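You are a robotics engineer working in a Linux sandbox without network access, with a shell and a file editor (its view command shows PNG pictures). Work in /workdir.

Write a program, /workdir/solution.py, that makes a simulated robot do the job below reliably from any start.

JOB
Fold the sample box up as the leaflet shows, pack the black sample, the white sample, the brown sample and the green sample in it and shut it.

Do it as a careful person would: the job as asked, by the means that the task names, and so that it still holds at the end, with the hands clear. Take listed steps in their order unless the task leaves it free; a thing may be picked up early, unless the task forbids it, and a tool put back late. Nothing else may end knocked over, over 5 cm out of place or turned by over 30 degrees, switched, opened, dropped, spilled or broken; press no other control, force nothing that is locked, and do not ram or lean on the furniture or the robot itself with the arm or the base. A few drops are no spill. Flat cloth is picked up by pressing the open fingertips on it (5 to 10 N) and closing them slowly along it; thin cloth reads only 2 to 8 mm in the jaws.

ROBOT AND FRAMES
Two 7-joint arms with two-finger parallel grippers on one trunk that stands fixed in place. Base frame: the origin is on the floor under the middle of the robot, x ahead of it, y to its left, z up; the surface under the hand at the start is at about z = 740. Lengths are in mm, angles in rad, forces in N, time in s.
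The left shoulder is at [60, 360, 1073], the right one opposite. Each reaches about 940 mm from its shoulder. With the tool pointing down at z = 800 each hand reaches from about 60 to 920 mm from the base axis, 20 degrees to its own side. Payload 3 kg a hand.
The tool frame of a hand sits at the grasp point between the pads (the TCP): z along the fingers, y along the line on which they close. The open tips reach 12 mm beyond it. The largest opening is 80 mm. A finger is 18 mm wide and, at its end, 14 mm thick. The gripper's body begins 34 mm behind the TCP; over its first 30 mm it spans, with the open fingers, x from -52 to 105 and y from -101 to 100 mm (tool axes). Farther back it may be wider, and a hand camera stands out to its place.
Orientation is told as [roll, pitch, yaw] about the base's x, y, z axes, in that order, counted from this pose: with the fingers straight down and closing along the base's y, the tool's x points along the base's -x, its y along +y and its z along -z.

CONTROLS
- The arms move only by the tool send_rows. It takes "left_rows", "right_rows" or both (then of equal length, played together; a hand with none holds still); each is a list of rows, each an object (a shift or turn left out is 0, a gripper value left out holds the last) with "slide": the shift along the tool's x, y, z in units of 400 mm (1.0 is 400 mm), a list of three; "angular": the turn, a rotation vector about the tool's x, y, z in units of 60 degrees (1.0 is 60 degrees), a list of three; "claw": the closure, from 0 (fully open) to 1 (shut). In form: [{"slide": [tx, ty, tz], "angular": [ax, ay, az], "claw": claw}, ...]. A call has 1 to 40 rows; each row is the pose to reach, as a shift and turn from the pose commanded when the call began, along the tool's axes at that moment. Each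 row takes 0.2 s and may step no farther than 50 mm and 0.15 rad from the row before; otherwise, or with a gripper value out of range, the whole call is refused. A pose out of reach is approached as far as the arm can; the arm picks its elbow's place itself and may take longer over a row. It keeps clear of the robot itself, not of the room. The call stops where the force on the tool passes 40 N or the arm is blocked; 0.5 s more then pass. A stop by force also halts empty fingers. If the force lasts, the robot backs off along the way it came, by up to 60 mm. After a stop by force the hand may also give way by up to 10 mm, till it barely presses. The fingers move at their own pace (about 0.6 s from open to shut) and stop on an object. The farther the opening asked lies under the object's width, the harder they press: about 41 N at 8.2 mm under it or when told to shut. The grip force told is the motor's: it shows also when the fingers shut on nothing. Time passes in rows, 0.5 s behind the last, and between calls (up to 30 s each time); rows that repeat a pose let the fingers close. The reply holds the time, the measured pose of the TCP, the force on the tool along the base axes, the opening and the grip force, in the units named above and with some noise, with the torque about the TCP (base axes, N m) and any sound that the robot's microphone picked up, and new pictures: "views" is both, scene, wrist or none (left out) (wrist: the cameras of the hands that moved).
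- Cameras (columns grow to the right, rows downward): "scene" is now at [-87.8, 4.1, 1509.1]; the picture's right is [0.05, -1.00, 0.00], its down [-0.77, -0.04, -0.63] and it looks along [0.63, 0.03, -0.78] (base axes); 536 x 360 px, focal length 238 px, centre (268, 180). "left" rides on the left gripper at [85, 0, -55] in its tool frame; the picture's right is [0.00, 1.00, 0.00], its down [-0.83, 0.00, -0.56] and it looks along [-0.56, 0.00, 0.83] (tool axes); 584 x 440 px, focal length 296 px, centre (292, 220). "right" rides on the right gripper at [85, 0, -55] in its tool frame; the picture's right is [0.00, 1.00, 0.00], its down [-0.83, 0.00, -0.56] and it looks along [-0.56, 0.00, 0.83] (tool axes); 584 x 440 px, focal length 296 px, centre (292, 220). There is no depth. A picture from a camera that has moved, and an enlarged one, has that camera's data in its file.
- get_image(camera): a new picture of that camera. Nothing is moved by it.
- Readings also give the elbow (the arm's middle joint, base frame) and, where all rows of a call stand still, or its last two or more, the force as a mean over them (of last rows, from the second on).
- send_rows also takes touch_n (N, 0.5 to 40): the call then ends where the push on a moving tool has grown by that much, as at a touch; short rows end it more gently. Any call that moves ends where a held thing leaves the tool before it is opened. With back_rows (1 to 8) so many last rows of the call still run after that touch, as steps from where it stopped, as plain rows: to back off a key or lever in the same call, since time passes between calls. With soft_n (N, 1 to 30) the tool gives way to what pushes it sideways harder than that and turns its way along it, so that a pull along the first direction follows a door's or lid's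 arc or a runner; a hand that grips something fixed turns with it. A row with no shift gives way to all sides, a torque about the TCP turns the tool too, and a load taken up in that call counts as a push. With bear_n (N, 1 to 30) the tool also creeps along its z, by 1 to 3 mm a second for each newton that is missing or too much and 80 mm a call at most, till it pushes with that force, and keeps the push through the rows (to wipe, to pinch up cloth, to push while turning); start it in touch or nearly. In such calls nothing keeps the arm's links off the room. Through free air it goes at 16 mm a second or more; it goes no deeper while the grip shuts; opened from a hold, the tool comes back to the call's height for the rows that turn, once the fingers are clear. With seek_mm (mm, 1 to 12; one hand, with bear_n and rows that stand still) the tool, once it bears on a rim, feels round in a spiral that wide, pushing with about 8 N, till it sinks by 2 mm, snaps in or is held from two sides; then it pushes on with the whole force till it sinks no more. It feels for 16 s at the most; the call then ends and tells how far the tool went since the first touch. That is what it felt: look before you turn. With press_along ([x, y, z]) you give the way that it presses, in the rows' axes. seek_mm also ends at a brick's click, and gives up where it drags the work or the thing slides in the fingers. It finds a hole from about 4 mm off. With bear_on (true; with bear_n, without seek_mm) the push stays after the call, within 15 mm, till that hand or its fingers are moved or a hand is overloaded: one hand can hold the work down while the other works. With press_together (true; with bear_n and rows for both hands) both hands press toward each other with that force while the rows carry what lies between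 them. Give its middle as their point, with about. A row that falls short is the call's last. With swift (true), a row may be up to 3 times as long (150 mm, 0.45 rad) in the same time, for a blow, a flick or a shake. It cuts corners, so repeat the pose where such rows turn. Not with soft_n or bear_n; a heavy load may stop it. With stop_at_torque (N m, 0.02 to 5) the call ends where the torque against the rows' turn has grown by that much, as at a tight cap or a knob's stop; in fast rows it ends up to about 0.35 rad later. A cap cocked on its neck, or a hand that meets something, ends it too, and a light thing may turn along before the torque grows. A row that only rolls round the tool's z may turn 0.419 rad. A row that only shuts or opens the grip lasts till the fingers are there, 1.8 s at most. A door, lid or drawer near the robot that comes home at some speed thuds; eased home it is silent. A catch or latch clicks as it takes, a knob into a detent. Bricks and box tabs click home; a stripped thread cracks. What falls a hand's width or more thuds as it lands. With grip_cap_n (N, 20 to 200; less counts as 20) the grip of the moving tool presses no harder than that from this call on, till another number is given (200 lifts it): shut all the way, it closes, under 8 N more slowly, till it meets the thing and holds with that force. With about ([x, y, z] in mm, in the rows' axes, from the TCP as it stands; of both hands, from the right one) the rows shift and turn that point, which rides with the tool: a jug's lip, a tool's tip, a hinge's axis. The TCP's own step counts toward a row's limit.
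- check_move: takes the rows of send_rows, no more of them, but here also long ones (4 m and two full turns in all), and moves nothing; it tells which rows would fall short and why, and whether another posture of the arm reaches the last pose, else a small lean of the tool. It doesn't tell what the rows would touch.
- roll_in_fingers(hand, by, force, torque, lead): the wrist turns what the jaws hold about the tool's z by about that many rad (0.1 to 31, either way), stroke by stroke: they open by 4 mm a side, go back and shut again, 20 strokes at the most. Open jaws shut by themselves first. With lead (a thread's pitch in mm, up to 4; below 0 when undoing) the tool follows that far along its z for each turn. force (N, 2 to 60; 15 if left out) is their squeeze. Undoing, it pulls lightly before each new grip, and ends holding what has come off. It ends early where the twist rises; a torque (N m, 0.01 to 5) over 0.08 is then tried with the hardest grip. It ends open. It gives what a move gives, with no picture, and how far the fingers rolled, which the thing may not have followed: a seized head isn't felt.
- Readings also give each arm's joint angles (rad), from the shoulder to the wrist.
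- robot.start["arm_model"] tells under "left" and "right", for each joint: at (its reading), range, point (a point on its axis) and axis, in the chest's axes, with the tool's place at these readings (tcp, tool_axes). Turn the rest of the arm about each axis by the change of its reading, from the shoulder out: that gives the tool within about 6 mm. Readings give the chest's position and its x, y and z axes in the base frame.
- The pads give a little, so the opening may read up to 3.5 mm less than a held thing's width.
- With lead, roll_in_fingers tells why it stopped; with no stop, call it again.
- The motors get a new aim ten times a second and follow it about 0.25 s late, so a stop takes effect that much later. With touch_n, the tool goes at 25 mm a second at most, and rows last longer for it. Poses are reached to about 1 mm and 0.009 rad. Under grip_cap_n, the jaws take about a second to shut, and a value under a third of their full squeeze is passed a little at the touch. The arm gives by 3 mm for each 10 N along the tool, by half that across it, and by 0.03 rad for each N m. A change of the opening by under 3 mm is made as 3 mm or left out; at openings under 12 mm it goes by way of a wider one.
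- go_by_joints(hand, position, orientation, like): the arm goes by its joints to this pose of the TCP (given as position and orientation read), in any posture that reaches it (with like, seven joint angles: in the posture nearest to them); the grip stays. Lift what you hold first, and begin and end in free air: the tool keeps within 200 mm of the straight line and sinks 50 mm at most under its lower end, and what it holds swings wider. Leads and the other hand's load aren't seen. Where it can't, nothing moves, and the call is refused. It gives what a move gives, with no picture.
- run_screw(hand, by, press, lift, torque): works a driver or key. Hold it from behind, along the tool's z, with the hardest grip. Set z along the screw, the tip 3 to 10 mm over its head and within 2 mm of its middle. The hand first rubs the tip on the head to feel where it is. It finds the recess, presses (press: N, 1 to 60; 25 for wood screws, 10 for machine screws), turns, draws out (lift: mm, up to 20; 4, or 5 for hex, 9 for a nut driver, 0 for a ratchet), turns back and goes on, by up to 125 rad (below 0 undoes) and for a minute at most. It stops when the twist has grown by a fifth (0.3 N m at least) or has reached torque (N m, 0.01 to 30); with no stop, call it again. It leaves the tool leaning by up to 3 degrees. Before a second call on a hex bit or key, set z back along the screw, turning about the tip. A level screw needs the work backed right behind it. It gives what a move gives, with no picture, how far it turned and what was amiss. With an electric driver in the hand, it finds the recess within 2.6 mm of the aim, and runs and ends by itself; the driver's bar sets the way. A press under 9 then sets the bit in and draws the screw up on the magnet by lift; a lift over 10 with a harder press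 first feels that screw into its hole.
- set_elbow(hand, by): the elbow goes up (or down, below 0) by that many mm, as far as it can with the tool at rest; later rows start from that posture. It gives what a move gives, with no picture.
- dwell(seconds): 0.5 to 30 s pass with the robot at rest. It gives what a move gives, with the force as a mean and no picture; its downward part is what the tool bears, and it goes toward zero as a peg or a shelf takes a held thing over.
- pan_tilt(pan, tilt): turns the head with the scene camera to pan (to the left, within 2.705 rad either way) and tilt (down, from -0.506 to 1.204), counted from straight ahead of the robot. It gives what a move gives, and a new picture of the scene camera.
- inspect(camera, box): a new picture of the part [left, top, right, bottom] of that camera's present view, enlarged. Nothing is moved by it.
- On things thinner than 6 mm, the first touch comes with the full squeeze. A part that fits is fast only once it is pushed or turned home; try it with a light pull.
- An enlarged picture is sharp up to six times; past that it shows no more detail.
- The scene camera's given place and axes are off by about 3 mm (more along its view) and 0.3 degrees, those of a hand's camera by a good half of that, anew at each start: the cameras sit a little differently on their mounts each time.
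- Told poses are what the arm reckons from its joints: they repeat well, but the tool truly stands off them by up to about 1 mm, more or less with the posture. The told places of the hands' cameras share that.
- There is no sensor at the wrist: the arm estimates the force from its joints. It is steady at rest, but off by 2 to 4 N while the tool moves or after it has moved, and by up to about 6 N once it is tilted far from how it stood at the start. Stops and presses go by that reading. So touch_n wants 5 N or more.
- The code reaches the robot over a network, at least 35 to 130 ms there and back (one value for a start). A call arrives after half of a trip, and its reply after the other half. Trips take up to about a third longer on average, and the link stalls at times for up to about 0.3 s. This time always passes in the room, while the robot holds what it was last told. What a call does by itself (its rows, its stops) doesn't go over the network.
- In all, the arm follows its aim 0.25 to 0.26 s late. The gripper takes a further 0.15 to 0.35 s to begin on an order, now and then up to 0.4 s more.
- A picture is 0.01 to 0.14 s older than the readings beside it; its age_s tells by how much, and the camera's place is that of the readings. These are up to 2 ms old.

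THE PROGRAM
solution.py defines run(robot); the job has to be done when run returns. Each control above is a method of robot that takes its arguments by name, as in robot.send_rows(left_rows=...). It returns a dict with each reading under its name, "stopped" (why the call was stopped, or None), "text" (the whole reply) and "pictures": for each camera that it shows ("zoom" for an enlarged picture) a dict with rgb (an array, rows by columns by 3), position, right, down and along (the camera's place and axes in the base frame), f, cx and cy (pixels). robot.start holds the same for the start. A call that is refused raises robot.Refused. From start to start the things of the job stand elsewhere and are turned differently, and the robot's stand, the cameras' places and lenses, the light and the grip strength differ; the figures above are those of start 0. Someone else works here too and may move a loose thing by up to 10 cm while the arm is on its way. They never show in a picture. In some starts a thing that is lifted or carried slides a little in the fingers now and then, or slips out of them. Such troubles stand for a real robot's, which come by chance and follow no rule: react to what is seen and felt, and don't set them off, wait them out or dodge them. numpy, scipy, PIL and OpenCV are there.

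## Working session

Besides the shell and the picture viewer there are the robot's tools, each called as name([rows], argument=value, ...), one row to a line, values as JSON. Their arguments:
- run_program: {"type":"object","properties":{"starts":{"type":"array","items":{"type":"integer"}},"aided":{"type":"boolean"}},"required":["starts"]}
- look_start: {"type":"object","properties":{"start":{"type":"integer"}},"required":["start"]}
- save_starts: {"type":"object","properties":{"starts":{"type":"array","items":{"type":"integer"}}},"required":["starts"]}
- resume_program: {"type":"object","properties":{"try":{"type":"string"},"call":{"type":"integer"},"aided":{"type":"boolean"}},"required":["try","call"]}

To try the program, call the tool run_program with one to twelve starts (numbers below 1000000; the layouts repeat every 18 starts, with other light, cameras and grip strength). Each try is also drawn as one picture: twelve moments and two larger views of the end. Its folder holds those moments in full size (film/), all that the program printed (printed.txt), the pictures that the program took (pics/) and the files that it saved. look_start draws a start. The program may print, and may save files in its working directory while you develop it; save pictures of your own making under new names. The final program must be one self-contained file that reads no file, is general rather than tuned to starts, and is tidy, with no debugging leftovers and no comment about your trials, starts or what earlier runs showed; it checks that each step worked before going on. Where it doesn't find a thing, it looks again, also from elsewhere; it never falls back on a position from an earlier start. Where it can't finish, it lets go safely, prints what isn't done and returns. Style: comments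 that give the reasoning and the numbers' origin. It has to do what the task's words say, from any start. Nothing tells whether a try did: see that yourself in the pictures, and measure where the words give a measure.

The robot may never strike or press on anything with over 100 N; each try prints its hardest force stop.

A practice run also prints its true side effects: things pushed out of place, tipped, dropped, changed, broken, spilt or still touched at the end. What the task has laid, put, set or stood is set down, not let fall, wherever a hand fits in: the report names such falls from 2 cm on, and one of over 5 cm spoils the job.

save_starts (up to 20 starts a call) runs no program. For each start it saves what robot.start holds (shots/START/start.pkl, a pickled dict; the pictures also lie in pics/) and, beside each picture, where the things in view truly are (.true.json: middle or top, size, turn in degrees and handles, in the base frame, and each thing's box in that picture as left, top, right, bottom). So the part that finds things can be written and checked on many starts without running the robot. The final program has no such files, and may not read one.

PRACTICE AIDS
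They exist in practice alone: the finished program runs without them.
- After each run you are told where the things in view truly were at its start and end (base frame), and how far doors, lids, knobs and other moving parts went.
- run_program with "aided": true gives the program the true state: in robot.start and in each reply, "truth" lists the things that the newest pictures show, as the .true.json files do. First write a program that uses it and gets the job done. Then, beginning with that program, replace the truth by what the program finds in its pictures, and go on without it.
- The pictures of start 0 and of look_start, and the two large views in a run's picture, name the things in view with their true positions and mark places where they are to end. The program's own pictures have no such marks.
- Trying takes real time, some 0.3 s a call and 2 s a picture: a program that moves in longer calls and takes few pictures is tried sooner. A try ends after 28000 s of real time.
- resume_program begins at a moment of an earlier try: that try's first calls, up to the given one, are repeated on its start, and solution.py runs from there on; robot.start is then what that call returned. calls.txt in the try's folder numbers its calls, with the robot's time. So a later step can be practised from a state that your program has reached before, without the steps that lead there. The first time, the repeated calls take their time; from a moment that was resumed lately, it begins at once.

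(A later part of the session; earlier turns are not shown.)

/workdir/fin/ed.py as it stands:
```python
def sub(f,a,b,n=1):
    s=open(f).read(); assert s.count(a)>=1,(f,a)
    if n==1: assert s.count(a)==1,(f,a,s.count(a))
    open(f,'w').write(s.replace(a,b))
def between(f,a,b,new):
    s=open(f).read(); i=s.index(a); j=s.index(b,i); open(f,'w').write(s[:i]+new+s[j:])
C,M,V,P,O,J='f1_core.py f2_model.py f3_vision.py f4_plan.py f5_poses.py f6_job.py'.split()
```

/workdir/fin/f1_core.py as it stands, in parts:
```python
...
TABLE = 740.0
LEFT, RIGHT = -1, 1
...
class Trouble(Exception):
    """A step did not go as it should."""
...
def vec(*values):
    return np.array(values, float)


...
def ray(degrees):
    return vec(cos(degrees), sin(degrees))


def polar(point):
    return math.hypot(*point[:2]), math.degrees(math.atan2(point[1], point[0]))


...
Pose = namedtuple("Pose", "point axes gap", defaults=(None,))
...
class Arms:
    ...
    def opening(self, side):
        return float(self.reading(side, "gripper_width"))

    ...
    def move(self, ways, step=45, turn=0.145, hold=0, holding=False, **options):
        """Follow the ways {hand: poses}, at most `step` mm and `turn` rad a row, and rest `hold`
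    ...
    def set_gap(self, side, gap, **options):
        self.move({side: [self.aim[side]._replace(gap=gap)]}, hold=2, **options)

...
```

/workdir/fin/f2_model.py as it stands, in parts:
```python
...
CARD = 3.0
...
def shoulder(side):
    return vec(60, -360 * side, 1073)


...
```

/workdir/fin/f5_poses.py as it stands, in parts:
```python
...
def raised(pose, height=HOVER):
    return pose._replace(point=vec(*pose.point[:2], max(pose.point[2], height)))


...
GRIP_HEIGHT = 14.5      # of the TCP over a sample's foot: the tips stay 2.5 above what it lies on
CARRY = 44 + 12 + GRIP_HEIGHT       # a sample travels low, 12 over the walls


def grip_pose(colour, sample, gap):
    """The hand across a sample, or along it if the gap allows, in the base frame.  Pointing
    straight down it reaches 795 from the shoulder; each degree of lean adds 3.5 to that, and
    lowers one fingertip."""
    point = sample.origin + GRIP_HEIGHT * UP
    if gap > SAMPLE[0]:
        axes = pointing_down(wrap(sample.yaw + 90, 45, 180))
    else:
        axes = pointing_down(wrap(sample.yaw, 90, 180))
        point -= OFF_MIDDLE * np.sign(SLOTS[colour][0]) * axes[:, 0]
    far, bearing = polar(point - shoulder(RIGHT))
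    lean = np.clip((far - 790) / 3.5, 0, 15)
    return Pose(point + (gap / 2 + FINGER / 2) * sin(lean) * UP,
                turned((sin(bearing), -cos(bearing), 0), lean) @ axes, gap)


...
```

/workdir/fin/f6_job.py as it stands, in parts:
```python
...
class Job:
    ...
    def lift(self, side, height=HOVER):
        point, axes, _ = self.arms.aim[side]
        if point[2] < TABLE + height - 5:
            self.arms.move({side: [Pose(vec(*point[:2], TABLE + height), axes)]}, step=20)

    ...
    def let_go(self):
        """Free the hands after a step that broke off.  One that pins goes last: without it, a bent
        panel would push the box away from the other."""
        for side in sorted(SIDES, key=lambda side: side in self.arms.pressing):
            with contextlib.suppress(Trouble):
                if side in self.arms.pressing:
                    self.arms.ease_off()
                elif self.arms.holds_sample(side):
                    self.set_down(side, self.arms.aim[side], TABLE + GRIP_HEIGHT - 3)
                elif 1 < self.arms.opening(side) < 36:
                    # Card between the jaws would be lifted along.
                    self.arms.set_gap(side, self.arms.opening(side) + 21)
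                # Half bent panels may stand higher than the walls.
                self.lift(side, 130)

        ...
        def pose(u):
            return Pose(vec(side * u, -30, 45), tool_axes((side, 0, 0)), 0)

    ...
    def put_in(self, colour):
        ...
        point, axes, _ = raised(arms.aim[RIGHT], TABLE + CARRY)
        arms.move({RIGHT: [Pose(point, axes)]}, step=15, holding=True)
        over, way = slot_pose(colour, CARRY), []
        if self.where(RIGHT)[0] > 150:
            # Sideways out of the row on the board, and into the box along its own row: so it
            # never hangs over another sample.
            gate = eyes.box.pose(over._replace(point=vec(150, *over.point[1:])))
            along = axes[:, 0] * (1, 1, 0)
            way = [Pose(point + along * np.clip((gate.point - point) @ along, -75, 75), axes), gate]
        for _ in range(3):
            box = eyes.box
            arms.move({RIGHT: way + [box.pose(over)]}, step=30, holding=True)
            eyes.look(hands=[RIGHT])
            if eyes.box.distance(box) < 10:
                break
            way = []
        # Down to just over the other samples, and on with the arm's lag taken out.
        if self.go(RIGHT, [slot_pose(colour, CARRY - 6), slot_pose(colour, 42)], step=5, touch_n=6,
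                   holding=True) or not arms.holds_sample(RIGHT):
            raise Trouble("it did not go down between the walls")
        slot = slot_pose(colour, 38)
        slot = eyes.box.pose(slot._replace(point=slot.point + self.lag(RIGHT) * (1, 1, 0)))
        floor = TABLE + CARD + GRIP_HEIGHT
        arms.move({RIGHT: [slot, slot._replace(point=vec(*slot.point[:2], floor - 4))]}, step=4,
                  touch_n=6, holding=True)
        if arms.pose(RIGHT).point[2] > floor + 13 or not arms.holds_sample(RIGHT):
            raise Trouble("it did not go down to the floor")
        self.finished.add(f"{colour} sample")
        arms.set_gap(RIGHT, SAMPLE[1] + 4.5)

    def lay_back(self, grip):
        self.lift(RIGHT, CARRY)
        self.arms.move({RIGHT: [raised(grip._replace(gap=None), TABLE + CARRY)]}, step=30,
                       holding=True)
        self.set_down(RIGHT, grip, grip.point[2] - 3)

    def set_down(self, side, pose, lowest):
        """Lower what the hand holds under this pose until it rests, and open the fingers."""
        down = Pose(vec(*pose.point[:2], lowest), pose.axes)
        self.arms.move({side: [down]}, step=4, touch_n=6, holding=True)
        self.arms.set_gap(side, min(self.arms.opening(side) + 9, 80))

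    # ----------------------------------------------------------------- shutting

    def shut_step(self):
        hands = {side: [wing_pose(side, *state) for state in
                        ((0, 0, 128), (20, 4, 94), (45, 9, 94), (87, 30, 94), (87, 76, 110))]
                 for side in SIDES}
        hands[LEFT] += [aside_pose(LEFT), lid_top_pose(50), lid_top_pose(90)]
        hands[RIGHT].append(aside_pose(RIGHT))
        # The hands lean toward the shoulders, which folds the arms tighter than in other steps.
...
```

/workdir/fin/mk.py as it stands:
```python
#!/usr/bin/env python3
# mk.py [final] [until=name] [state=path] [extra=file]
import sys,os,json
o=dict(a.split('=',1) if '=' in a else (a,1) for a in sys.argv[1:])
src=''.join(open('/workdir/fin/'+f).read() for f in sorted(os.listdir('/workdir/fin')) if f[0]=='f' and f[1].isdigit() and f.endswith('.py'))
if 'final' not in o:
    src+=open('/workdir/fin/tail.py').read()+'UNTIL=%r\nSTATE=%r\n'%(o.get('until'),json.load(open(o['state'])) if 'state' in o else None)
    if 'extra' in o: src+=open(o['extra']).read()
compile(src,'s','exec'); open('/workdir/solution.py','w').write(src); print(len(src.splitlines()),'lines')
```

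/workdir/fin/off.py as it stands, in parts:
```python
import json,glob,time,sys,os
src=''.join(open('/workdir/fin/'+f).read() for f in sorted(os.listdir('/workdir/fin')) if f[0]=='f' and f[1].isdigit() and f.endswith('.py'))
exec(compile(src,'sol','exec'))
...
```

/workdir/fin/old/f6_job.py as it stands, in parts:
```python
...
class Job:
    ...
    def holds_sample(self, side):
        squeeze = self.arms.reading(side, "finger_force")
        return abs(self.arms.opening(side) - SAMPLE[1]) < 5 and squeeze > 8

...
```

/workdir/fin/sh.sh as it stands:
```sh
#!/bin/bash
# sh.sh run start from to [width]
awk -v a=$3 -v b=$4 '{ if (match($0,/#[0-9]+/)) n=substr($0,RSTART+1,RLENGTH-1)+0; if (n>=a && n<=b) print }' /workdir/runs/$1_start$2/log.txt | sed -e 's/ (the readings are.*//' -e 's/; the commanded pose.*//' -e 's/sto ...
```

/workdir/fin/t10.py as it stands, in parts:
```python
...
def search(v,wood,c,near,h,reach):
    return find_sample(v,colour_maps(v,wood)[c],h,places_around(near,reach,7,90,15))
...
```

resume_program(try="105_start102", call=444)

```text
start 102: the program ran to its end; ended at 765 s after 0 calls; force stops 2, the hardest at 46 N; side effects: stone white is still touched; sample was let fall 2 cm into its place; picture: runs/106_start102/film.png
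truly, at the start (base frame, mm): sample box middle [401.0, -12.0, 741.0], turned -84.0 degrees; sample middle [394.0, -269.0, 762.0], turned -78.0 degrees; sample box inside top [403.0, -11.0, 743.0], turned -84.0 degrees; sample middle [471.0, -257.0, 762.0], turned -85.0 degrees; sample middle [548.0, -245.0, 762.0], turned -83.0 degrees; sample middle [625.0, -233.0, 762.0], turned -76.0 degrees; sample box lid middle [601.0, 8.0, 741.0], turned to 0.0 degrees (shut 90.0, open 0.0); sample box back wall middle [504.0, -1.0, 741.0], turned to -0.0 degrees (shut 90.0, open 0.0); sample box left lid wing middle [593.0, 121.0, 741.0], turned to 0.0 degrees (shut 90.0, open 0.0); sample box left back ear middle [491.0, 121.0, 741.0], turned to 0.0 degrees (shut 90.0, open 0.0); sample box lid flap middle [694.0, 18.0, 741.0], turned to 0.0 degrees (shut 90.0, open 0.0); sample box right lid wing middle [615.0, -104.0, 741.0], turned to 0.0 degrees (shut 90.0, open 0.0); sample box right back ear middle [515.0, -124.0, 741.0], turned to 0.0 degrees (shut 90.0, open 0.0); sample box left side middle [389.0, 111.0, 741.0], turned to 0.0 degrees (shut 90.0, open 0.0); sample box right side middle [413.0, -134.0, 741.0], turned to 0.0 degrees (shut 90.0, open 0.0); sample box front wall middle [298.0, -22.0, 741.0], turned to -0.0 degrees (shut 90.0, open 0.0)
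truly, at the end (base frame, mm): sample box middle [452.0, -58.0, 742.0], turned -80.0 degrees; sample middle [386.0, -23.0, 753.0], turned -80.0 degrees; sample box inside top [454.0, -57.0, 743.0], turned -80.0 degrees; sample middle [385.0, -109.0, 789.0], turned -80.0 degrees; sample middle [548.0, -245.0, 762.0], turned -83.0 degrees; sample middle [625.0, -233.0, 762.0], turned -76.0 degrees; sample box right front ear middle [388.0, -144.0, 762.0], turned to 88.7 degrees (shut 90.0, open 0.0); sample box inner wall middle [331.0, -79.0, 788.0], turned to 9.0 degrees (shut 90.0, open 0.0); sample box front wall middle [353.0, -75.0, 751.0], turned to 25.2 degrees (shut 90.0, open 0.0); sample box wall top middle [333.0, -79.0, 763.0], turned to 52.7 degrees (shut 90.0, open 0.0); sample box right side middle [470.0, -157.0, 763.0], turned to 91.0 degrees (shut 90.0, open 0.0); sample box left front ear middle [351.0, 6.0, 767.0], turned to 66.4 degrees (shut 90.0, open 0.0); sample box left side middle [434.0, 46.0, 763.0], turned to 81.2 degrees (shut 90.0, open 0.0); sample box right back ear middle [544.0, -119.0, 762.0], turned to 87.3 degrees (shut 90.0, open 0.0); sample box back wall middle [554.0, -40.0, 742.0], turned to -0.0 degrees (shut 90.0, open 0.0); sample box left back ear middle [516.0, 35.0, 766.0], turned to 89.3 degrees (shut 90.0, open 0.0)
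truly, parts that move: sample box lid turns from 90 (shut) to 0 (open) degrees: 0 at the start, 0 to 0.1 on the way, 0 at the end; sample box back wall turns from 90 (shut) to 0 (open) degrees: -0 at the start, -1.5 to 0.1 on the way, -0 at the end; sample box left lid wing turns from 90 (shut) to 0 (open) degrees: 0 at the start, 0 to 0.2 on the way, 0.2 at the end; sample box left back ear turns from 90 (shut) to 0 (open) degrees: 0 at the start, -19.6 to 154 on the way, 89.3 at the end; sample box lid flap turns from 90 (shut) to 0 (open) degrees: 0 at the start, 0 to 0 on the way, 0 at the end; sample box right lid wing turns from 90 (shut) to 0 (open) degrees: 0 at the start, 0 to 0.2 on the way, 0.2 at the end; sample box right back ear turns from 90 (shut) to 0 (open) degrees: 0 at the start, -21.3 to 148.7 on the way, 87.3 at the end; sample box left side turns from 90 (shut) to 0 (open) degrees: 0 at the start, 0 to 142.9 on the way, 81.2 at the end
stopped in row 3 (right hand): the force on the tool changed by as much as was asked; the commanded pose now lies on the row's line, as far along as the tool got
['t: 764.7', 'right_position: [384.5, -104.2, 793.0]', 'right_orientation: [-0.001, 0.0, 1.742]', 'right_ft_force: [0.5, -0.7, -1.0]', 'right_ft_torque: [0.02, 0.04, -0.06]', 'right_gripper_width: 45.1', 'right_finger_force: 23.1', 'right_elbow: [271.0, -394.3, 1319.9]']
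```

```bash
cd /workdir; cp fin/old/final_v1.py solution.py; cd runs; cat 101_start*/log.txt | grep -A1 "send_ 9 {'touch_n': 6}" | grep "touch_n': 6" | sed -e 's/STOP.*row \([0-9]*\).*/row \1/' | awk '{print $7,$8,$10,$11}' | tr '\n' ';' | cut -c1-2200
```

```text
R(-36.5,-19.9,18.5) F(-0,-2,1) row 9;R(36.0,-19.8,16.1) F(-0,-1,1) row 9;R(-35.6,48.3,18.1) F(-0,-0,-1) row 9;R(36.1,47.8,16.7) F(-1,-1,-1) row 9;R(-35.8,-20.6,17.8) F(0,-1,-2) row 9;R(36.3,-20.5,17.3) F(-1,-0,-2) row 9;R(-36.7,48.2,16.7) F(-0,-0,1) row 9;R(36.0,48.5,17.0) F(0,-1,1) row 9;R(-36.3,-19.3,17.5) F(1,-1,-1) row 9;R(36.5,-19.9,17.3) F(-0,0,-1) row 9;R(-36.7,47.9,17.5) F(1,1,-0) row 9;R(35.9,48.2,17.9) F(1,-0,-1) row 9;R(-36.1,-19.5,17.0) F(0,1,-0) row 9;R(35.8,-19.8,18.3) F(1,1,2) row 9;R(-36.2,48.1,18.6) F(1,2,2) row 9;R(36.5,47.8,16.9) F(-0,2,0) row 9;R(-36.3,-19.3,16.7) F(1,0,2) row 9;R(36.1,-20.9,16.1) F(-0,0,-0) row 9;R(-37.0,47.7,18.9) F(2,-0,2) row 9;R(35.7,48.3,18.1) F(-1,-1,2) row 9;R(-35.6,-19.9,17.6) F(-1,-1,-1) row 9;R(35.7,-20.0,18.7) F(-2,-1,-2) row 9;R(-35.5,48.6,16.6) F(-1,-0,-1) row 9;R(36.1,48.0,15.6) F(-2,-1,0) row 9;R(-36.3,-19.2,19.0) F(-0,1,-0) row 9;R(36.4,-19.4,16.7) F(1,2,1) row 9;R(-36.3,48.6,16.2) F(1,2,1) row 9;R(35.0,48.2,15.6) F(1,2,1) row 9;R(-35.8,-19.8,17.8) F(-1,-1,-2) row 9;R(35.6,-20.4,17.1) F(1,-0,0) row 9;R(-36.1,47.8,17.4) F(1,-2,-1) row 9;R(36.1,47.2,18.9) F(-1,-0,1) row 9;R(-36.1,-19.7,17.4) F(-2,-1,0) row 9;R(35.4,-19.9,16.5) F(-1,-1,1) row 9;R(-36.0,49.0,17.5) F(-1,-1,-0) row 9;R(35.9,48.7,16.3) F(0,-1,2) row 9;R(-36.1,-19.8,19.8) F(-0,1,3) row 9;R(35.3,-19.9,17.3) F(-0,-2,3) row 9;R(-36.4,47.6,19.4) F(-1,0,2) row 9;R(35.3,47.9,15.4) F(0,0,2) row 9;R(-35.6,-19.8,16.7) F(-2,0,1) row 9;R(35.3,-19.0,17.9) F(-2,-1,-0) row 9;R(-35.5,48.1,15.2) F(-2,-1,0) row 9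;R(35.2,48.4,16.8) F(-1,1,0) row 9;
```

```bash
cd /workdir/fin; cat > /tmp/e.py <<'E'
import sys; sys.path.insert(0,'/workdir/fin')
from ed import *
sub(J,'''            way = [Pose(point + along * np.clip((gate.point - point) @ along, -75, 75), axes), gate]
''','''            aside = point + along * np.clip((gate.point - point) @ along, -75, 75)
            far, bearing = polar(aside - shoulder(RIGHT))
            aside[:2] -= max(far - UPRIGHT_REACH, 0) * ray(bearing)
            way = [Pose(aside, axes), gate]
''')
sub(O,'''CARRY = 44 + 12 + GRIP_HEIGHT       # a sample travels low, 12 over the walls
''','''CARRY = 44 + 12 + GRIP_HEIGHT       # a sample travels low, 12 over the walls
UPRIGHT_REACH = 790.0   # from the shoulder, with the fingers straight down; check_move allows 795
''')
sub(O,'''    """The hand across a sample, or along it if the gap allows, in the base frame.  Pointing
    straight down it reaches 795 from the shoulder; each degree of lean adds 3.5 to that, and
    lowers one fingertip."""''','''    """The hand across a sample, or along it if the gap allows, in the base frame.  Each degree
    of lean adds 3.5 to its reach, and lowers one fingertip."""''')
sub(O,'np.clip((far - 790) / 3.5, 0, 15)','np.clip((far - UPRIGHT_REACH) / 3.5, 0, 15)')
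between(J,'''        floor = TABLE + CARD + GRIP_HEIGHT
''','''        self.finished.add(f"{colour} sample")''','''        floor = TABLE + CARD + GRIP_HEIGHT
        self.feel_down(RIGHT, [slot], floor - 4)
        if arms.pose(RIGHT).point[2] > floor + 13 or not arms.holds_sample(RIGHT):
            raise Trouble("it did not go down to the floor")
''')
between(J,'''    def lay_back(self, grip):''','''    # ----------------------------------------------------------------- shutting''','''    def lay_back(self, grip):
        self.lift(RIGHT, CARRY)
        self.arms.move({RIGHT: [raised(grip._replace(gap=None), TABLE + CARRY)]}, step=30,
                       holding=True)
        self.set_down(RIGHT, grip.point[2] - 3)

    def feel_down(self, side, way, lowest):
        """Lower a sample from the end of this way until it rests.  A stop comes a third of a
        second late, so stone is set down at 10 mm a second."""
        point, axes, _ = way[-1]
        self.arms.move({side: way + [Pose(vec(*point[:2], lowest), axes)]}, step=2, touch_n=6,
                       holding=True)

    def set_down(self, side, lowest):
        self.feel_down(side, [self.arms.aim[side]._replace(gap=None)], lowest)
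        self.arms.set_gap(side, min(self.arms.opening(side) + 9, 80))

''')
sub(J,'self.set_down(side, self.arms.aim[side], TABLE + GRIP_HEIGHT - 3)','self.set_down(side, TABLE + GRIP_HEIGHT - 3)')
E
python3 /tmp/e.py; grep -n "set_down\|feel_down" f6_job.py; ./sh.sh 101 72 186 203 260 | cut -c1-330 | tail -9; ./sh.sh 101 75 176 184 260 | cut -c1-330| tail -6;  ./sh.sh 101 66 58 70 260 | cut -c1-330| tail -12
```

```text
390:                    self.set_down(side, TABLE + GRIP_HEIGHT - 3)
877:        self.feel_down(RIGHT, [slot], floor - 4)
887:        self.set_down(RIGHT, grip.point[2] - 3)
889:    def feel_down(self, side, way, lowest):
896:    def set_down(self, side, lowest):
897:        self.feel_down(side, [self.arms.aim[side]._replace(gap=None)], lowest)
 LOOK #197 p58 share (0.64) (503.7,106.8,-100.8) err (-0.3,-0.2,0.2) fw 74/75, wt nan/57, iw nan/10, ls 85/85, lfe 86/87, lbe 87/86, rs 81/81, rfe 87/87, rbe 90/89
  #198 378 4 {touch_n: 32} L(-22.9,-86.1,54.3) F(2,-3,9) w37.0 pin29  
  #199 379 3 {touch_n: 32} L(-22.8,-79.7,46.7) F(3,-2,9) w32.5 pin29  
  #200 381 3 {touch_n: 32} L(-23.4,-76.3,42.4) F(3,-4,10) w32.5 pin28  
  #201 382 3 {touch_n: 32} L(-24.5,-69.9,40.8) F(1,-3,6) w37.6 pin28  
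  #202 384 3 {touch_n: 32} L(-24.2,-68.4,39.4) F(-1,-2,7) w37.8 pin29  left hand out of reach, (row 2: the arm would meet the other arm; short by 3.0 mm and 0.122 rad)
PRINT #202 Trouble with the front wall: a hand cannot reach its place
STRIKE #202 front wall [left, right] (504,107,-101)
  #203 386 5  L(-24.3,-67.7,127.3) F(1,-3,-0) w37.6 pin29  
  #181 338 3 {touch_n: 32} L(-22.7,-77.1,42.8) F(1,-2,10) w32.9 pin27  
  #182 339 3 {touch_n: 32} L(-23.5,-71.8,43.1) F(1,-4,9) w37.5 pin27  
  #183 341 3 {touch_n: 32} L(-23.0,-69.2,42.6) F(2,-5,16) w37.2 pin29  left hand out of reach, (row 2: the arm would meet the other arm; short by 1.0 mm and 0.052 rad)
PRINT #183 Trouble with the front wall: a hand cannot reach its place
STRIKE #183 front wall [left, right] (512,86,-96)
  #184 343 5  L(-23.4,-68.1,124.4) F(0,-1,-1) w36.9 pin30  
STEP #59 t=108 right side [right, left] room 26
  #60 114 18  L(-78.4,19.4,89.0) F(-1,0,0) w0.0 R(138.3,-45.0,90.0) F(-1,-0,1) w0.0  
 LOOK #63 p25 share (0.92) (401.4,-11.9,-84.1) err (0.4,-0.9,-0.1) ls 85/86, lfe 1/-9, lbe -11/-9
  #64 116 2  L(-78.6,19.2,60.5) F(-2,1,0) w0.0  
  #65 118 9 {touch_n: 12} L(-78.6,19.5,18.3) F(-2,1,0) w0.0  
  #66 120 5  L(-78.6,19.3,15.3) F(-2,-1,5) w0.0  
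  #67 122 7 {bear_n: 28, bear_on: True} L(-78.6,19.5,15.1) F(-8,-5,28) w0.0  
  #68 124 2  R(138.0,-45.4,61.3) F(-0,-1,-0) w0.0 pin28  
  #69 125 9 {touch_n: 12} R(138.5,-44.8,46.8) F(0,-1,0) w0.0 pin29  right hand out of reach, (row 4: the arm would meet the other arm; short by 4.0 mm and 0.0 rad)
PRINT #69 Trouble with the right side: a hand cannot reach its place
STRIKE #69 right side [right, left] (401,-12,-84)
  #70 127 5  R(138.6,-45.7,91.5) F(-1,-1,-0) w0.0 pin28  right hand out of reach, (row 3: the arm would meet the other arm; short by 5.0 mm and 0.0 rad)
```

```bash
cd /workdir/runs; cat > /tmp/fw.py <<'E'
import re,glob,numpy as np
R=[]
for f in sorted(glob.glob('077*/log.txt')+glob.glob('080*/log.txt')+glob.glob('085*/log.txt')+glob.glob('101*/log.txt')):
    cur=None
    for l in open(f):
        if l.startswith('STEP'):
            cur=None
            if 'front wall' in l: cur=dict(f=f[:11],w=re.search(r"\['(\w+)'",l).group(1),room=re.search(r'room (\S+)',l).group(1),box=None,short=[],fail=''); R.append(cur)
        elif cur:
            if l.startswith(' LOOK') and not cur['box']: cur['box']=re.findall(r'\(([-\d.]+),([-\d.]+),([-\d.]+)\) err',l)[0]
            if 'out of reach' in l: cur['short']+=re.findall(r'short by ([\d.]+) mm and ([\d.]+)',l)[:1]
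            if l.startswith('PRINT'): cur['fail']=l.split(':')[-1].strip()[:30]
for r in sorted((r for r in R if r['box']),key=lambda r:(r['w'],float(r['box'][2]))):
    print(r['f'],r['w'][0],' '.join('%.0f'%float(x) for x in r['box']),'room',r['room'],[b for a,b in r['short']] or '',r['fail'])
E
python3 /tmp/fw.py; grep -n "def room_for" -A42 ../fin/f4_plan.py
```

```text
085_start62 l 585 230 -115 room 20  PRINT stopped the front wall f
085_start62 l 587 224 -114 room 21  the tabs did not click
085_start62 l 590 216 -114 room 22  the tabs did not click
085_start62 l 590 210 -113 room 24  the tabs did not click
080_start52 l 476 62 -112 room 22  
080_start36 l 561 133 -107 room 27  
101_start72 l 553 140 -107 room 26  
085_start54 l 564 126 -107 room 28  
085_start58 l 452 32 -103 room 24  
101_start76 l 450 38 -102 room 22  
080_start37 l 467 -28 -102 room 37  
085_start59 l 578 146 -101 room 36  
085_start54 l 500 103 -100 room 23 ['0.087', '0.087', '0.07'] a hand cannot reach its place
101_start72 l 502 105 -100 room 22 ['0.122'] a hand cannot reach its place
080_start36 l 500 108 -100 room 22 ['0.14'] a hand cannot reach its place
101_start77 l 582 147 -100 room 35  
085_start60 l 572 155 -97 room 28  
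085_start65 l 587 146 -96 room 27  
080_start42 l 571 157 -96 room 27  
085_start55 l 448 -43 -96 room 23  
101_start68 l 504 35 -96 room 18  
085_start57 l 496 104 -96 room 25  
101_start75 l 506 84 -95 room 25 ['0.052'] a hand cannot reach its place
101_start70 l 429 20 -92 room 17  
080_start49 r 514 53 -88 room 18  
080_start46 r 568 161 -88 room 19  
101_start67 r 501 56 -88 room 19  the tabs did not click
085_start64 r 570 161 -87 room 19  
101_start67 r 503 53 -87 room 18  
080_start45 r 496 140 -86 room 22  
085_start61 r 564 156 -85 room 25  
080_start48 r 414 -39 -84 room 16  
101_start66 r 414 -36 -84 room 16  
085_start56 r 443 44 -84 room 27  
101_start74 r 440 44 -83 room 28  
080_start51 r 450 25 -82 room 19  
101_start69 r 451 26 -81 room 15  
101_start71 r 455 52 -81 room 27  
080_start53 r 464 57 -80 room 28  
101_start73 r 477 26 -79 room 36  
101_start75 r 457 20 -78 room 27  
080_start53 r 461 24 -74 room 30  the right hand met something o
080_start53 r 524 43 -74 room 39  the force on the tool passed i
085_start63 r 443 62 -74 room 25  
62:    def room_for_blank(self, angles, places):
63-        marks = folded_marks(angles)[0][MARKS[:, 2] > 0][::4]
64-        gap = self.gap(np.column_stack([marks, np.zeros(len(marks))]), places)
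65-        # Panels may hang over the table's edge, but not as far as the robot's stand.
66-        return np.min([gap, self.on_table(FOOTING, places),
67-                       placed(marks, places)[..., 0].min(1) - 170], 0)
68-
69:    def room_for(self, step, places):
70-        turn = wrap(places[:, 2], -90)
71-        least = 2 * np.minimum(turn - step.yaws[0], step.yaws[1] - turn) + ENOUGH
72-        for name, hands, place in self.awkward:
73-            if (name, hands) == (step.name, list(step.hands)):
74-                apart = np.hypot(np.hypot(*(places - place).T[:2]), 3 * wrap(turn - place[2]))
75-                least = np.minimum(least, apart / 2 - SLIP)
76-        if step.rests:
77-            least = np.minimum(least, self.on_table(step.rests, places))
78-        for side, poses in step.hands.items():
79-            # By the arm's model the wrist, 210 behind the TCP, stays 280 to 795 from the shoulder;
80-            # it also keeps ahead of the trunk, and turns 160 either way from its middle.
81-            wrists = placed([pose.point - 210 * pose.axes[:, 2] for pose in poses], places)
82-            reach = np.linalg.norm(wrists - shoulder(side), axis=-1)
83-            yaw = wrap(hand_yaw(side, poses[0].axes) + places[:, 2], 70 * side)
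84-            spheres = np.vstack([hand_spheres(pose) for pose in poses])
85-            gap = self.gap(spheres, places, bare_board=step.name.endswith(("sample", "lid")))
86-            least = np.min([least, gap, 780 - reach.max(1), reach.min(1) - step.nearest,
87-                            wrists[..., 0].min(1) - 185, 160 - np.abs(yaw - 70 * side)], 0)
88-        return np.minimum(least, self.room_for(step.then, places)) if step.then else least
89-
90:    def room_for_any(self, choices, places):
91-        return np.max([self.room_for(step, places) for step in choices], 0)
92-
93-    def worth(self, steps, places):
94-        """100 for each step in a row that has room at a place, plus the least room among them."""
95-        room = np.minimum(self.room_for_any(steps[0], places), AMPLE)
96-        served = np.zeros(len(places))
97-        still = np.flatnonzero(room >= ENOUGH + SLIP)
98-        for choices in steps[1:]:
99-            if len(still):
100-                further = np.minimum(room[still], self.room_for_any(choices, places[still]))
101-                still, further = still[further >= ENOUGH + SLIP], further[further >= ENOUGH + SLIP]
102-                room[still] = further
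103-                served[still] += 1
104-        return 100 * served + room
105-
106-    def plan_slide(self, box, angles, steps, pinches):
107-        """The pinch, and the places through which it slides the box, that best serve the coming
108-        steps: Dijkstra's search on a grid of places.  None if no better place can be reached."""
109-        start = vec(*box.place[:2], wrap(box.yaw, -90))
110-        limits = ((330, 700), (-100, 400), (-126, -54))
111-        ranges = [at + step * np.arange(min(low - at, 0) // step, max(high - at, 0) // step + 1)
112-                  for at, step, (low, high) in zip(start, CELL, limits)]
113-        places = grid(*ranges)
114-        first = np.argmin(np.linalg.norm(places - start, axis=1))
115-        blank = in_parts(lambda part: self.room_for_blank(angles, part), places)
116-        free = np.flatnonzero(blank >= min(blank[first], SLIP))
117-        places, blank, first = places[free], blank[free], np.searchsorted(free, first)
118-        worth = in_parts(lambda part: self.worth(steps, part), places)
119-        worth += np.minimum(blank - ENOUGH, 0)
120-        # Neighbours are at most a cell's diagonal apart.
121-        cells = places / CELL
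122-        a, b = cKDTree(cells).query_pairs(1.8, output_type="ndarray").T
123-        best, plan = worth[first] + 1, None
124-        for pinch in pinches:
125-            room = np.minimum(blank, in_parts(lambda part: self.room_for(pinch, part), places))
126-            toll = 1 + (np.maximum(AMPLE - room, 0) / 10) ** 2
127-            usable = np.minimum(room[a], room[b]) >= min(room[first], SLIP)
128-            lengths = np.linalg.norm(cells[a] - cells[b], axis=1) * (toll[a] + toll[b]) / 2
129-            graph = csr_matrix((lengths[usable], (a[usable], b[usable])), (len(places),) * 2)
130-            far, before = dijkstra(graph, directed=False, indices=first, return_predecessors=True)
131-            gain = worth - 0.15 * far - 2 * np.maximum(far - 60, 0)
132-            if gain.max() > best:
```

```bash
cd /workdir/fin; ./mk.py final; python3 lint.py; awk 'length>100{print FILENAME": "FNR}' ../solution.py; cp ../solution.py old/final_v2.py; sed -n 850,900p f6_job.py
```

```text
2024 lines
unused run
undefined set()
        arms, eyes = self.arms, self.eyes
        point, axes, _ = raised(arms.aim[RIGHT], TABLE + CARRY)
        arms.move({RIGHT: [Pose(point, axes)]}, step=15, holding=True)
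        over, way = slot_pose(colour, CARRY), []
        if self.where(RIGHT)[0] > 150:
            # Sideways out of the row on the board, and into the box along its own row: so it
            # never hangs over another sample.
            gate = eyes.box.pose(over._replace(point=vec(150, *over.point[1:])))
            along = axes[:, 0] * (1, 1, 0)
            aside = point + along * np.clip((gate.point - point) @ along, -75, 75)
            far, bearing = polar(aside - shoulder(RIGHT))
            aside[:2] -= max(far - UPRIGHT_REACH, 0) * ray(bearing)
            way = [Pose(aside, axes), gate]
        for _ in range(3):
            box = eyes.box
            arms.move({RIGHT: way + [box.pose(over)]}, step=30, holding=True)
            eyes.look(hands=[RIGHT])
            if eyes.box.distance(box) < 10:
                break
            way = []
        # Down to just over the other samples, and on with the arm's lag taken out.
        if self.go(RIGHT, [slot_pose(colour, CARRY - 6), slot_pose(colour, 42)], step=5, touch_n=6,
                   holding=True) or not arms.holds_sample(RIGHT):
            raise Trouble("it did not go down between the walls")
        slot = slot_pose(colour, 38)
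        slot = eyes.box.pose(slot._replace(point=slot.point + self.lag(RIGHT) * (1, 1, 0)))
        floor = TABLE + CARD + GRIP_HEIGHT
        self.feel_down(RIGHT, [slot], floor - 4)
        if arms.pose(RIGHT).point[2] > floor + 13 or not arms.holds_sample(RIGHT):
            raise Trouble("it did not go down to the floor")
        self.finished.add(f"{colour} sample")
        arms.set_gap(RIGHT, SAMPLE[1] + 4.5)

    def lay_back(self, grip):
        self.lift(RIGHT, CARRY)
        self.arms.move({RIGHT: [raised(grip._replace(gap=None), TABLE + CARRY)]}, step=30,
                       holding=True)
        self.set_down(RIGHT, grip.point[2] - 3)

    def feel_down(self, side, way, lowest):
        """Lower a sample from the end of this way until it rests.  A stop comes a third of a
        second late, so stone is set down at 10 mm a second."""
        point, axes, _ = way[-1]
        self.arms.move({side: way + [Pose(vec(*point[:2], lowest), axes)]}, step=2, touch_n=6,
                       holding=True)

    def set_down(self, side, lowest):
        self.feel_down(side, [self.arms.aim[side]._replace(gap=None)], lowest)
        self.arms.set_gap(side, min(self.arms.opening(side) + 9, 80))

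    # ----------------------------------------------------------------- shutting
```

run_program(starts=[110,111,112,113,114,115,116,117,118,119,120,121])

```text
start 110: the program ran to its end; ended at 775 s after 447 calls; force stops 0; side effects: none; picture: runs/107_start110/film.png
truly, at the start (base frame, mm): sample box middle [479.0, 182.0, 741.0], turned -101.0 degrees; sample middle [340.0, -150.0, 762.0], turned -81.0 degrees; sample box inside top [481.0, 181.0, 743.0], turned -101.0 degrees; sample middle [417.0, -143.0, 762.0], turned -88.0 degrees; sample middle [495.0, -135.0, 762.0], turned -86.0 degrees; sample middle [573.0, -128.0, 762.0], turned -79.0 degrees; drop cloth middle [779.0, -389.0, 765.0], its own corners [[858.0, -486.0, 747.0], [811.0, -392.0, 741.0], [860.0, -312.0, 780.0], [696.0, -386.0, 743.0]], 16% lying open; sample board middle [456.0, -139.0, 746.0], turned -84.0 degrees; sample box back wall middle [581.0, 161.0, 741.0], turned to -0.0 degrees (shut 90.0, open 0.0); sample box left back ear middle [604.0, 282.0, 741.0], turned to 0.0 degrees (shut 90.0, open 0.0); sample box left side middle [503.0, 302.0, 741.0], turned to 0.0 degrees (shut 90.0, open 0.0); sample box right back ear middle [556.0, 41.0, 741.0], turned to 0.0 degrees (shut 90.0, open 0.0); sample box lid middle [677.0, 142.0, 741.0], turned to 0.0 degrees (shut 90.0, open 0.0); sample box right side middle [455.0, 61.0, 741.0], turned to 0.0 degrees (shut 90.0, open 0.0); sample box front wall middle [378.0, 202.0, 741.0], turned to -0.0 degrees (shut 90.0, open 0.0); sample box left lid wing middle [702.0, 253.0, 741.0], turned to 0.0 degrees (shut 90.0, open 0.0)
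truly, at the end (base frame, mm): sample box inside top [447.0, 40.0, 743.0], turned -81.0 degrees; box leaflet middle [755.0, 552.0, 873.0], turned -109.0 degrees; drop cloth middle [779.0, -389.0, 765.0], its own corners [[858.0, -486.0, 747.0], [811.0, -392.0, 741.0], [860.0, -312.0, 780.0], [696.0, -386.0, 743.0]], 16% lying open
truly, parts that move: sample box back wall turns from 90 (shut) to 0 (open) degrees: -0 at the start, -0.9 to 90.6 on the way, 90.6 at the end; sample box left back ear turns from 90 (shut) to 0 (open) degrees: 0 at the start, -25 to 150.9 on the way, 90 at the end; sample box left side turns from 90 (shut) to 0 (open) degrees: 0 at the start, 0 to 144.9 on the way, 89.3 at the end; sample box right back ear turns from 90 (shut) to 0 (open) degrees: 0 at the start, -16.1 to 147.4 on the way, 89.9 at the end; sample box lid turns from 90 (shut) to 0 (open) degrees: 0 at the start, 0 to 91.8 on the way, 91.8 at the end; sample box right side turns from 90 (shut) to 0 (open) degrees: 0 at the start, 0 to 141.7 on the way, 88.7 at the end; sample box front wall turns from 90 (shut) to 0 (open) degrees: -0 at the start, -0 to 91 on the way, 89.4 at the end; sample box left lid wing turns from 90 (shut) to 0 (open) degrees: 0 at the start, -0.1 to 97.7 on the way, 87.4 at the end

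start 111: the program ran to its end; ended at 770 s after 428 calls; force stops 0; side effects: none; picture: runs/107_start111/film.png
truly, at the start (base frame, mm): sample box middle [504.0, 85.0, 741.0], turned -96.0 degrees; sample middle [681.0, -192.0, 762.0], turned 82.0 degrees; sample box inside top [505.0, 85.0, 743.0], turned -96.0 degrees; sample middle [605.0, -178.0, 762.0], turned 75.0 degrees; sample middle [528.0, -163.0, 762.0], turned 77.0 degrees; sample middle [452.0, -148.0, 762.0], turned 84.0 degrees; sample box left back ear middle [618.0, 197.0, 741.0], turned to 0.0 degrees (shut 90.0, open 0.0); sample box back wall middle [606.0, 75.0, 741.0], turned to -0.0 degrees (shut 90.0, open 0.0); sample box left side middle [516.0, 208.0, 741.0], turned to 0.0 degrees (shut 90.0, open 0.0); sample box left lid wing middle [718.0, 178.0, 741.0], turned to 0.0 degrees (shut 90.0, open 0.0); sample box lid middle [704.0, 65.0, 741.0], turned to 0.0 degrees (shut 90.0, open 0.0); sample board middle [567.0, -170.0, 746.0], turned 79.0 degrees; sample box right back ear middle [594.0, -47.0, 741.0], turned to 0.0 degrees (shut 90.0, open 0.0); sample box front wall middle [401.0, 95.0, 741.0], turned to -0.0 degrees (shut 90.0, open 0.0); sample box left front ear middle [411.0, 218.0, 741.0], turned to -0.0 degrees (shut 90.0, open 0.0); sample box right side middle [492.0, -38.0, 741.0], turned to 0.0 degrees (shut 90.0, open 0.0)
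truly, at the end (base frame, mm): sample box inside top [449.0, 20.0, 743.0], turned -77.0 degrees; box leaflet middle [728.0, 483.0, 873.0], turned -81.0 degrees
truly, parts that move: sample box left back ear turns from 90 (shut) to 0 (open) degrees: 0 at the start, -20.8 to 147.5 on the way, 90 at the end; sample box back wall turns from 90 (shut) to 0 (open) degrees: -0 at the start, -1.5 to 90.6 on the way, 90.6 at the end; sample box left side turns from 90 (shut) to 0 (open) degrees: 0 at the start, 0 to 143.4 on the way, 90 at the end; sample box left lid wing turns from 90 (shut) to 0 (open) degrees: 0 at the start, 0 to 100.3 on the way, 87.5 at the end; sample box lid turns from 90 (shut) to 0 (open) degrees: 0 at the start, 0 to 92.2 on the way, 92.2 at the end; sample box right back ear turns from 90 (shut) to 0 (open) degrees: 0 at the start, -19.6 to 151.1 on the way, 90.1 at the end; sample box front wall turns from 90 (shut) to 0 (open) degrees: -0 at the start, -0 to 90.9 on the way, 89.4 at the end; sample box left front ear turns from 90 (shut) to 0 (open) degrees: -0 at the start, -20.9 to 148.6 on the way, 89.6 at the end

start 112: the program ran to its end; ended at 713 s after 424 calls; force stops 0; side effects: st board was pushed out of place; picture: runs/107_start112/film.png
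truly, at the start (base frame, mm): sample box middle [528.0, 37.0, 741.0], turned -85.0 degrees; sample middle [778.0, -335.0, 762.0], turned 60.0 degrees; sample box inside top [530.0, 37.0, 743.0], turned -85.0 degrees; sample middle [712.0, -292.0, 762.0], turned 53.0 degrees; sample middle [647.0, -250.0, 762.0], turned 55.0 degrees; sample middle [581.0, -207.0, 762.0], turned 62.0 degrees; sample box back wall middle [631.0, 46.0, 741.0], turned to -0.0 degrees (shut 90.0, open 0.0); sample box left side middle [516.0, 159.0, 741.0], turned to 0.0 degrees (shut 90.0, open 0.0); sample box front wall middle [425.0, 27.0, 741.0], turned to -0.0 degrees (shut 90.0, open 0.0); sample box left back ear middle [619.0, 169.0, 741.0], turned to 0.0 degrees (shut 90.0, open 0.0); sample box wall top middle [401.0, 24.0, 741.0], turned to -0.0 degrees (shut 90.0, open 0.0); sample box right side middle [540.0, -86.0, 741.0], turned to 0.0 degrees (shut 90.0, open 0.0); sample box left front ear middle [412.0, 149.0, 741.0], turned to -0.0 degrees (shut 90.0, open 0.0); sample box inner wall middle [376.0, 22.0, 741.0], turned to 0.0 degrees (shut 90.0, open 0.0); sample box right back ear middle [642.0, -76.0, 741.0], turned to 0.0 degrees (shut 90.0, open 0.0); sample box right front ear middle [435.0, -96.0, 741.0], turned to -0.0 degrees (shut 90.0, open 0.0)
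truly, at the end (base frame, mm): sample box middle [433.0, 477.0, 741.0], turned -107.0 degrees; sample middle [425.0, 521.0, 753.0], turned 73.0 degrees; sample box inside top [434.0, 477.0, 743.0], turned -107.0 degrees; sample middle [400.0, 443.0, 753.0], turned 72.0 degrees; sample middle [639.0, -263.0, 750.0], turned 57.0 degrees; sample middle [573.0, -338.0, 762.0], turned 77.0 degrees; sample box wall top middle [358.0, 501.0, 785.0], turned to 78.6 degrees (shut 90.0, open 0.0); sample box left side middle [463.0, 574.0, 763.0], turned to 90.2 degrees (shut 90.0, open 0.0); sample box front wall middle [354.0, 502.0, 763.0], turned to 89.5 degrees (shut 90.0, open 0.0); sample box left back ear middle [531.0, 527.0, 763.0], turned to 87.2 degrees (shut 90.0, open 0.0); sample box right side middle [403.0, 381.0, 763.0], turned to 91.8 degrees (shut 90.0, open 0.0); sample box back wall middle [531.0, 447.0, 741.0], turned to 0.0 degrees (shut 90.0, open 0.0); sample box right back ear middle [485.0, 381.0, 762.0], turned to 88.1 degrees (shut 90.0, open 0.0); sample box left lid wing middle [659.0, 518.0, 755.0], turned to 56.5 degrees (shut 90.0, open 0.0); sample box lid middle [625.0, 418.0, 742.0], turned to -0.0 degrees (shut 90.0, open 0.0); sample box right lid wing middle [596.0, 316.0, 755.0], turned to 58.1 degrees (shut 90.0, open 0.0)
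truly, parts that move: sample box back wall turns from 90 (shut) to 0 (open) degrees: -0 at the start, -0.9 to 0.1 on the way, 0 at the end; sample box left side turns from 90 (shut) to 0 (open) degrees: 0 at the start, 0 to 143.2 on the way, 90.2 at the end; sample box front wall turns from 90 (shut) to 0 (open) degrees: -0 at the start, -0 to 90.8 on the way, 89.5 at the end; sample box left back ear turns from 90 (shut) to 0 (open) degrees: 0 at the start, -20.3 to 150.4 on the way, 87.2 at the end; sample box wall top turns from 90 (shut) to 0 (open) degrees: -0 at the start, -0 to 98.4 on the way, 78.6 at the end; sample box right side turns from 90 (shut) to 0 (open) degrees: 0 at the start, 0 to 144.3 on the way, 91.8 at the end; sample box left front ear turns from 90 (shut) to 0 (open) degrees: -0 at the start, -20.3 to 148 on the way, 89.6 at the end; sample box inner wall turns from 90 (shut) to 0 (open) degrees: 0 at the start, 0 to 108 on the way, 100.2 at the end
Trouble with the brown sample: it did not go down between the walls
Trouble with the brown sample: there is no room for the hands
Trouble with the brown sample: there is no room for the hands
Trouble with the brown sample: there is no room for the hands
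Trouble with the brown sample: there is no room for the hands
Stopped: the brown sample failed five times.  Not done: brown sample, green sample, lid.

start 113: the program ran to its end; ended at 852 s after 464 calls; force stops 0; side effects: none; picture: runs/107_start113/film.png
truly, at the start (base frame, mm): sample box middle [479.0, 236.0, 741.0], turned -106.0 degrees; sample middle [294.0, -76.0, 762.0], turned -68.0 degrees; sample box inside top [481.0, 235.0, 743.0], turned -106.0 degrees; sample middle [368.0, -51.0, 762.0], turned -75.0 degrees; sample middle [442.0, -25.0, 762.0], turned -73.0 degrees; sample middle [516.0, 0.0, 762.0], turned -66.0 degrees; sample box right lid wing middle [644.0, 71.0, 741.0], turned to 0.0 degrees (shut 90.0, open 0.0); sample box left side middle [513.0, 354.0, 741.0], turned to 0.0 degrees (shut 90.0, open 0.0); sample box right back ear middle [544.0, 90.0, 741.0], turned to 0.0 degrees (shut 90.0, open 0.0); drop cloth middle [778.0, -340.0, 765.0], its own corners [[858.0, -437.0, 747.0], [811.0, -343.0, 741.0], [860.0, -262.0, 780.0], [696.0, -336.0, 743.0]], 16% lying open; sample board middle [405.0, -38.0, 746.0], turned -71.0 degrees; sample box left front ear middle [412.0, 383.0, 741.0], turned to -0.0 degrees (shut 90.0, open 0.0); sample box left back ear middle [612.0, 326.0, 741.0], turned to 0.0 degrees (shut 90.0, open 0.0); sample box front wall middle [380.0, 264.0, 741.0], turned to -0.0 degrees (shut 90.0, open 0.0); sample box wall top middle [356.0, 271.0, 741.0], turned to -0.0 degrees (shut 90.0, open 0.0); sample box inner wall middle [333.0, 278.0, 741.0], turned to 0.0 degrees (shut 90.0, open 0.0)
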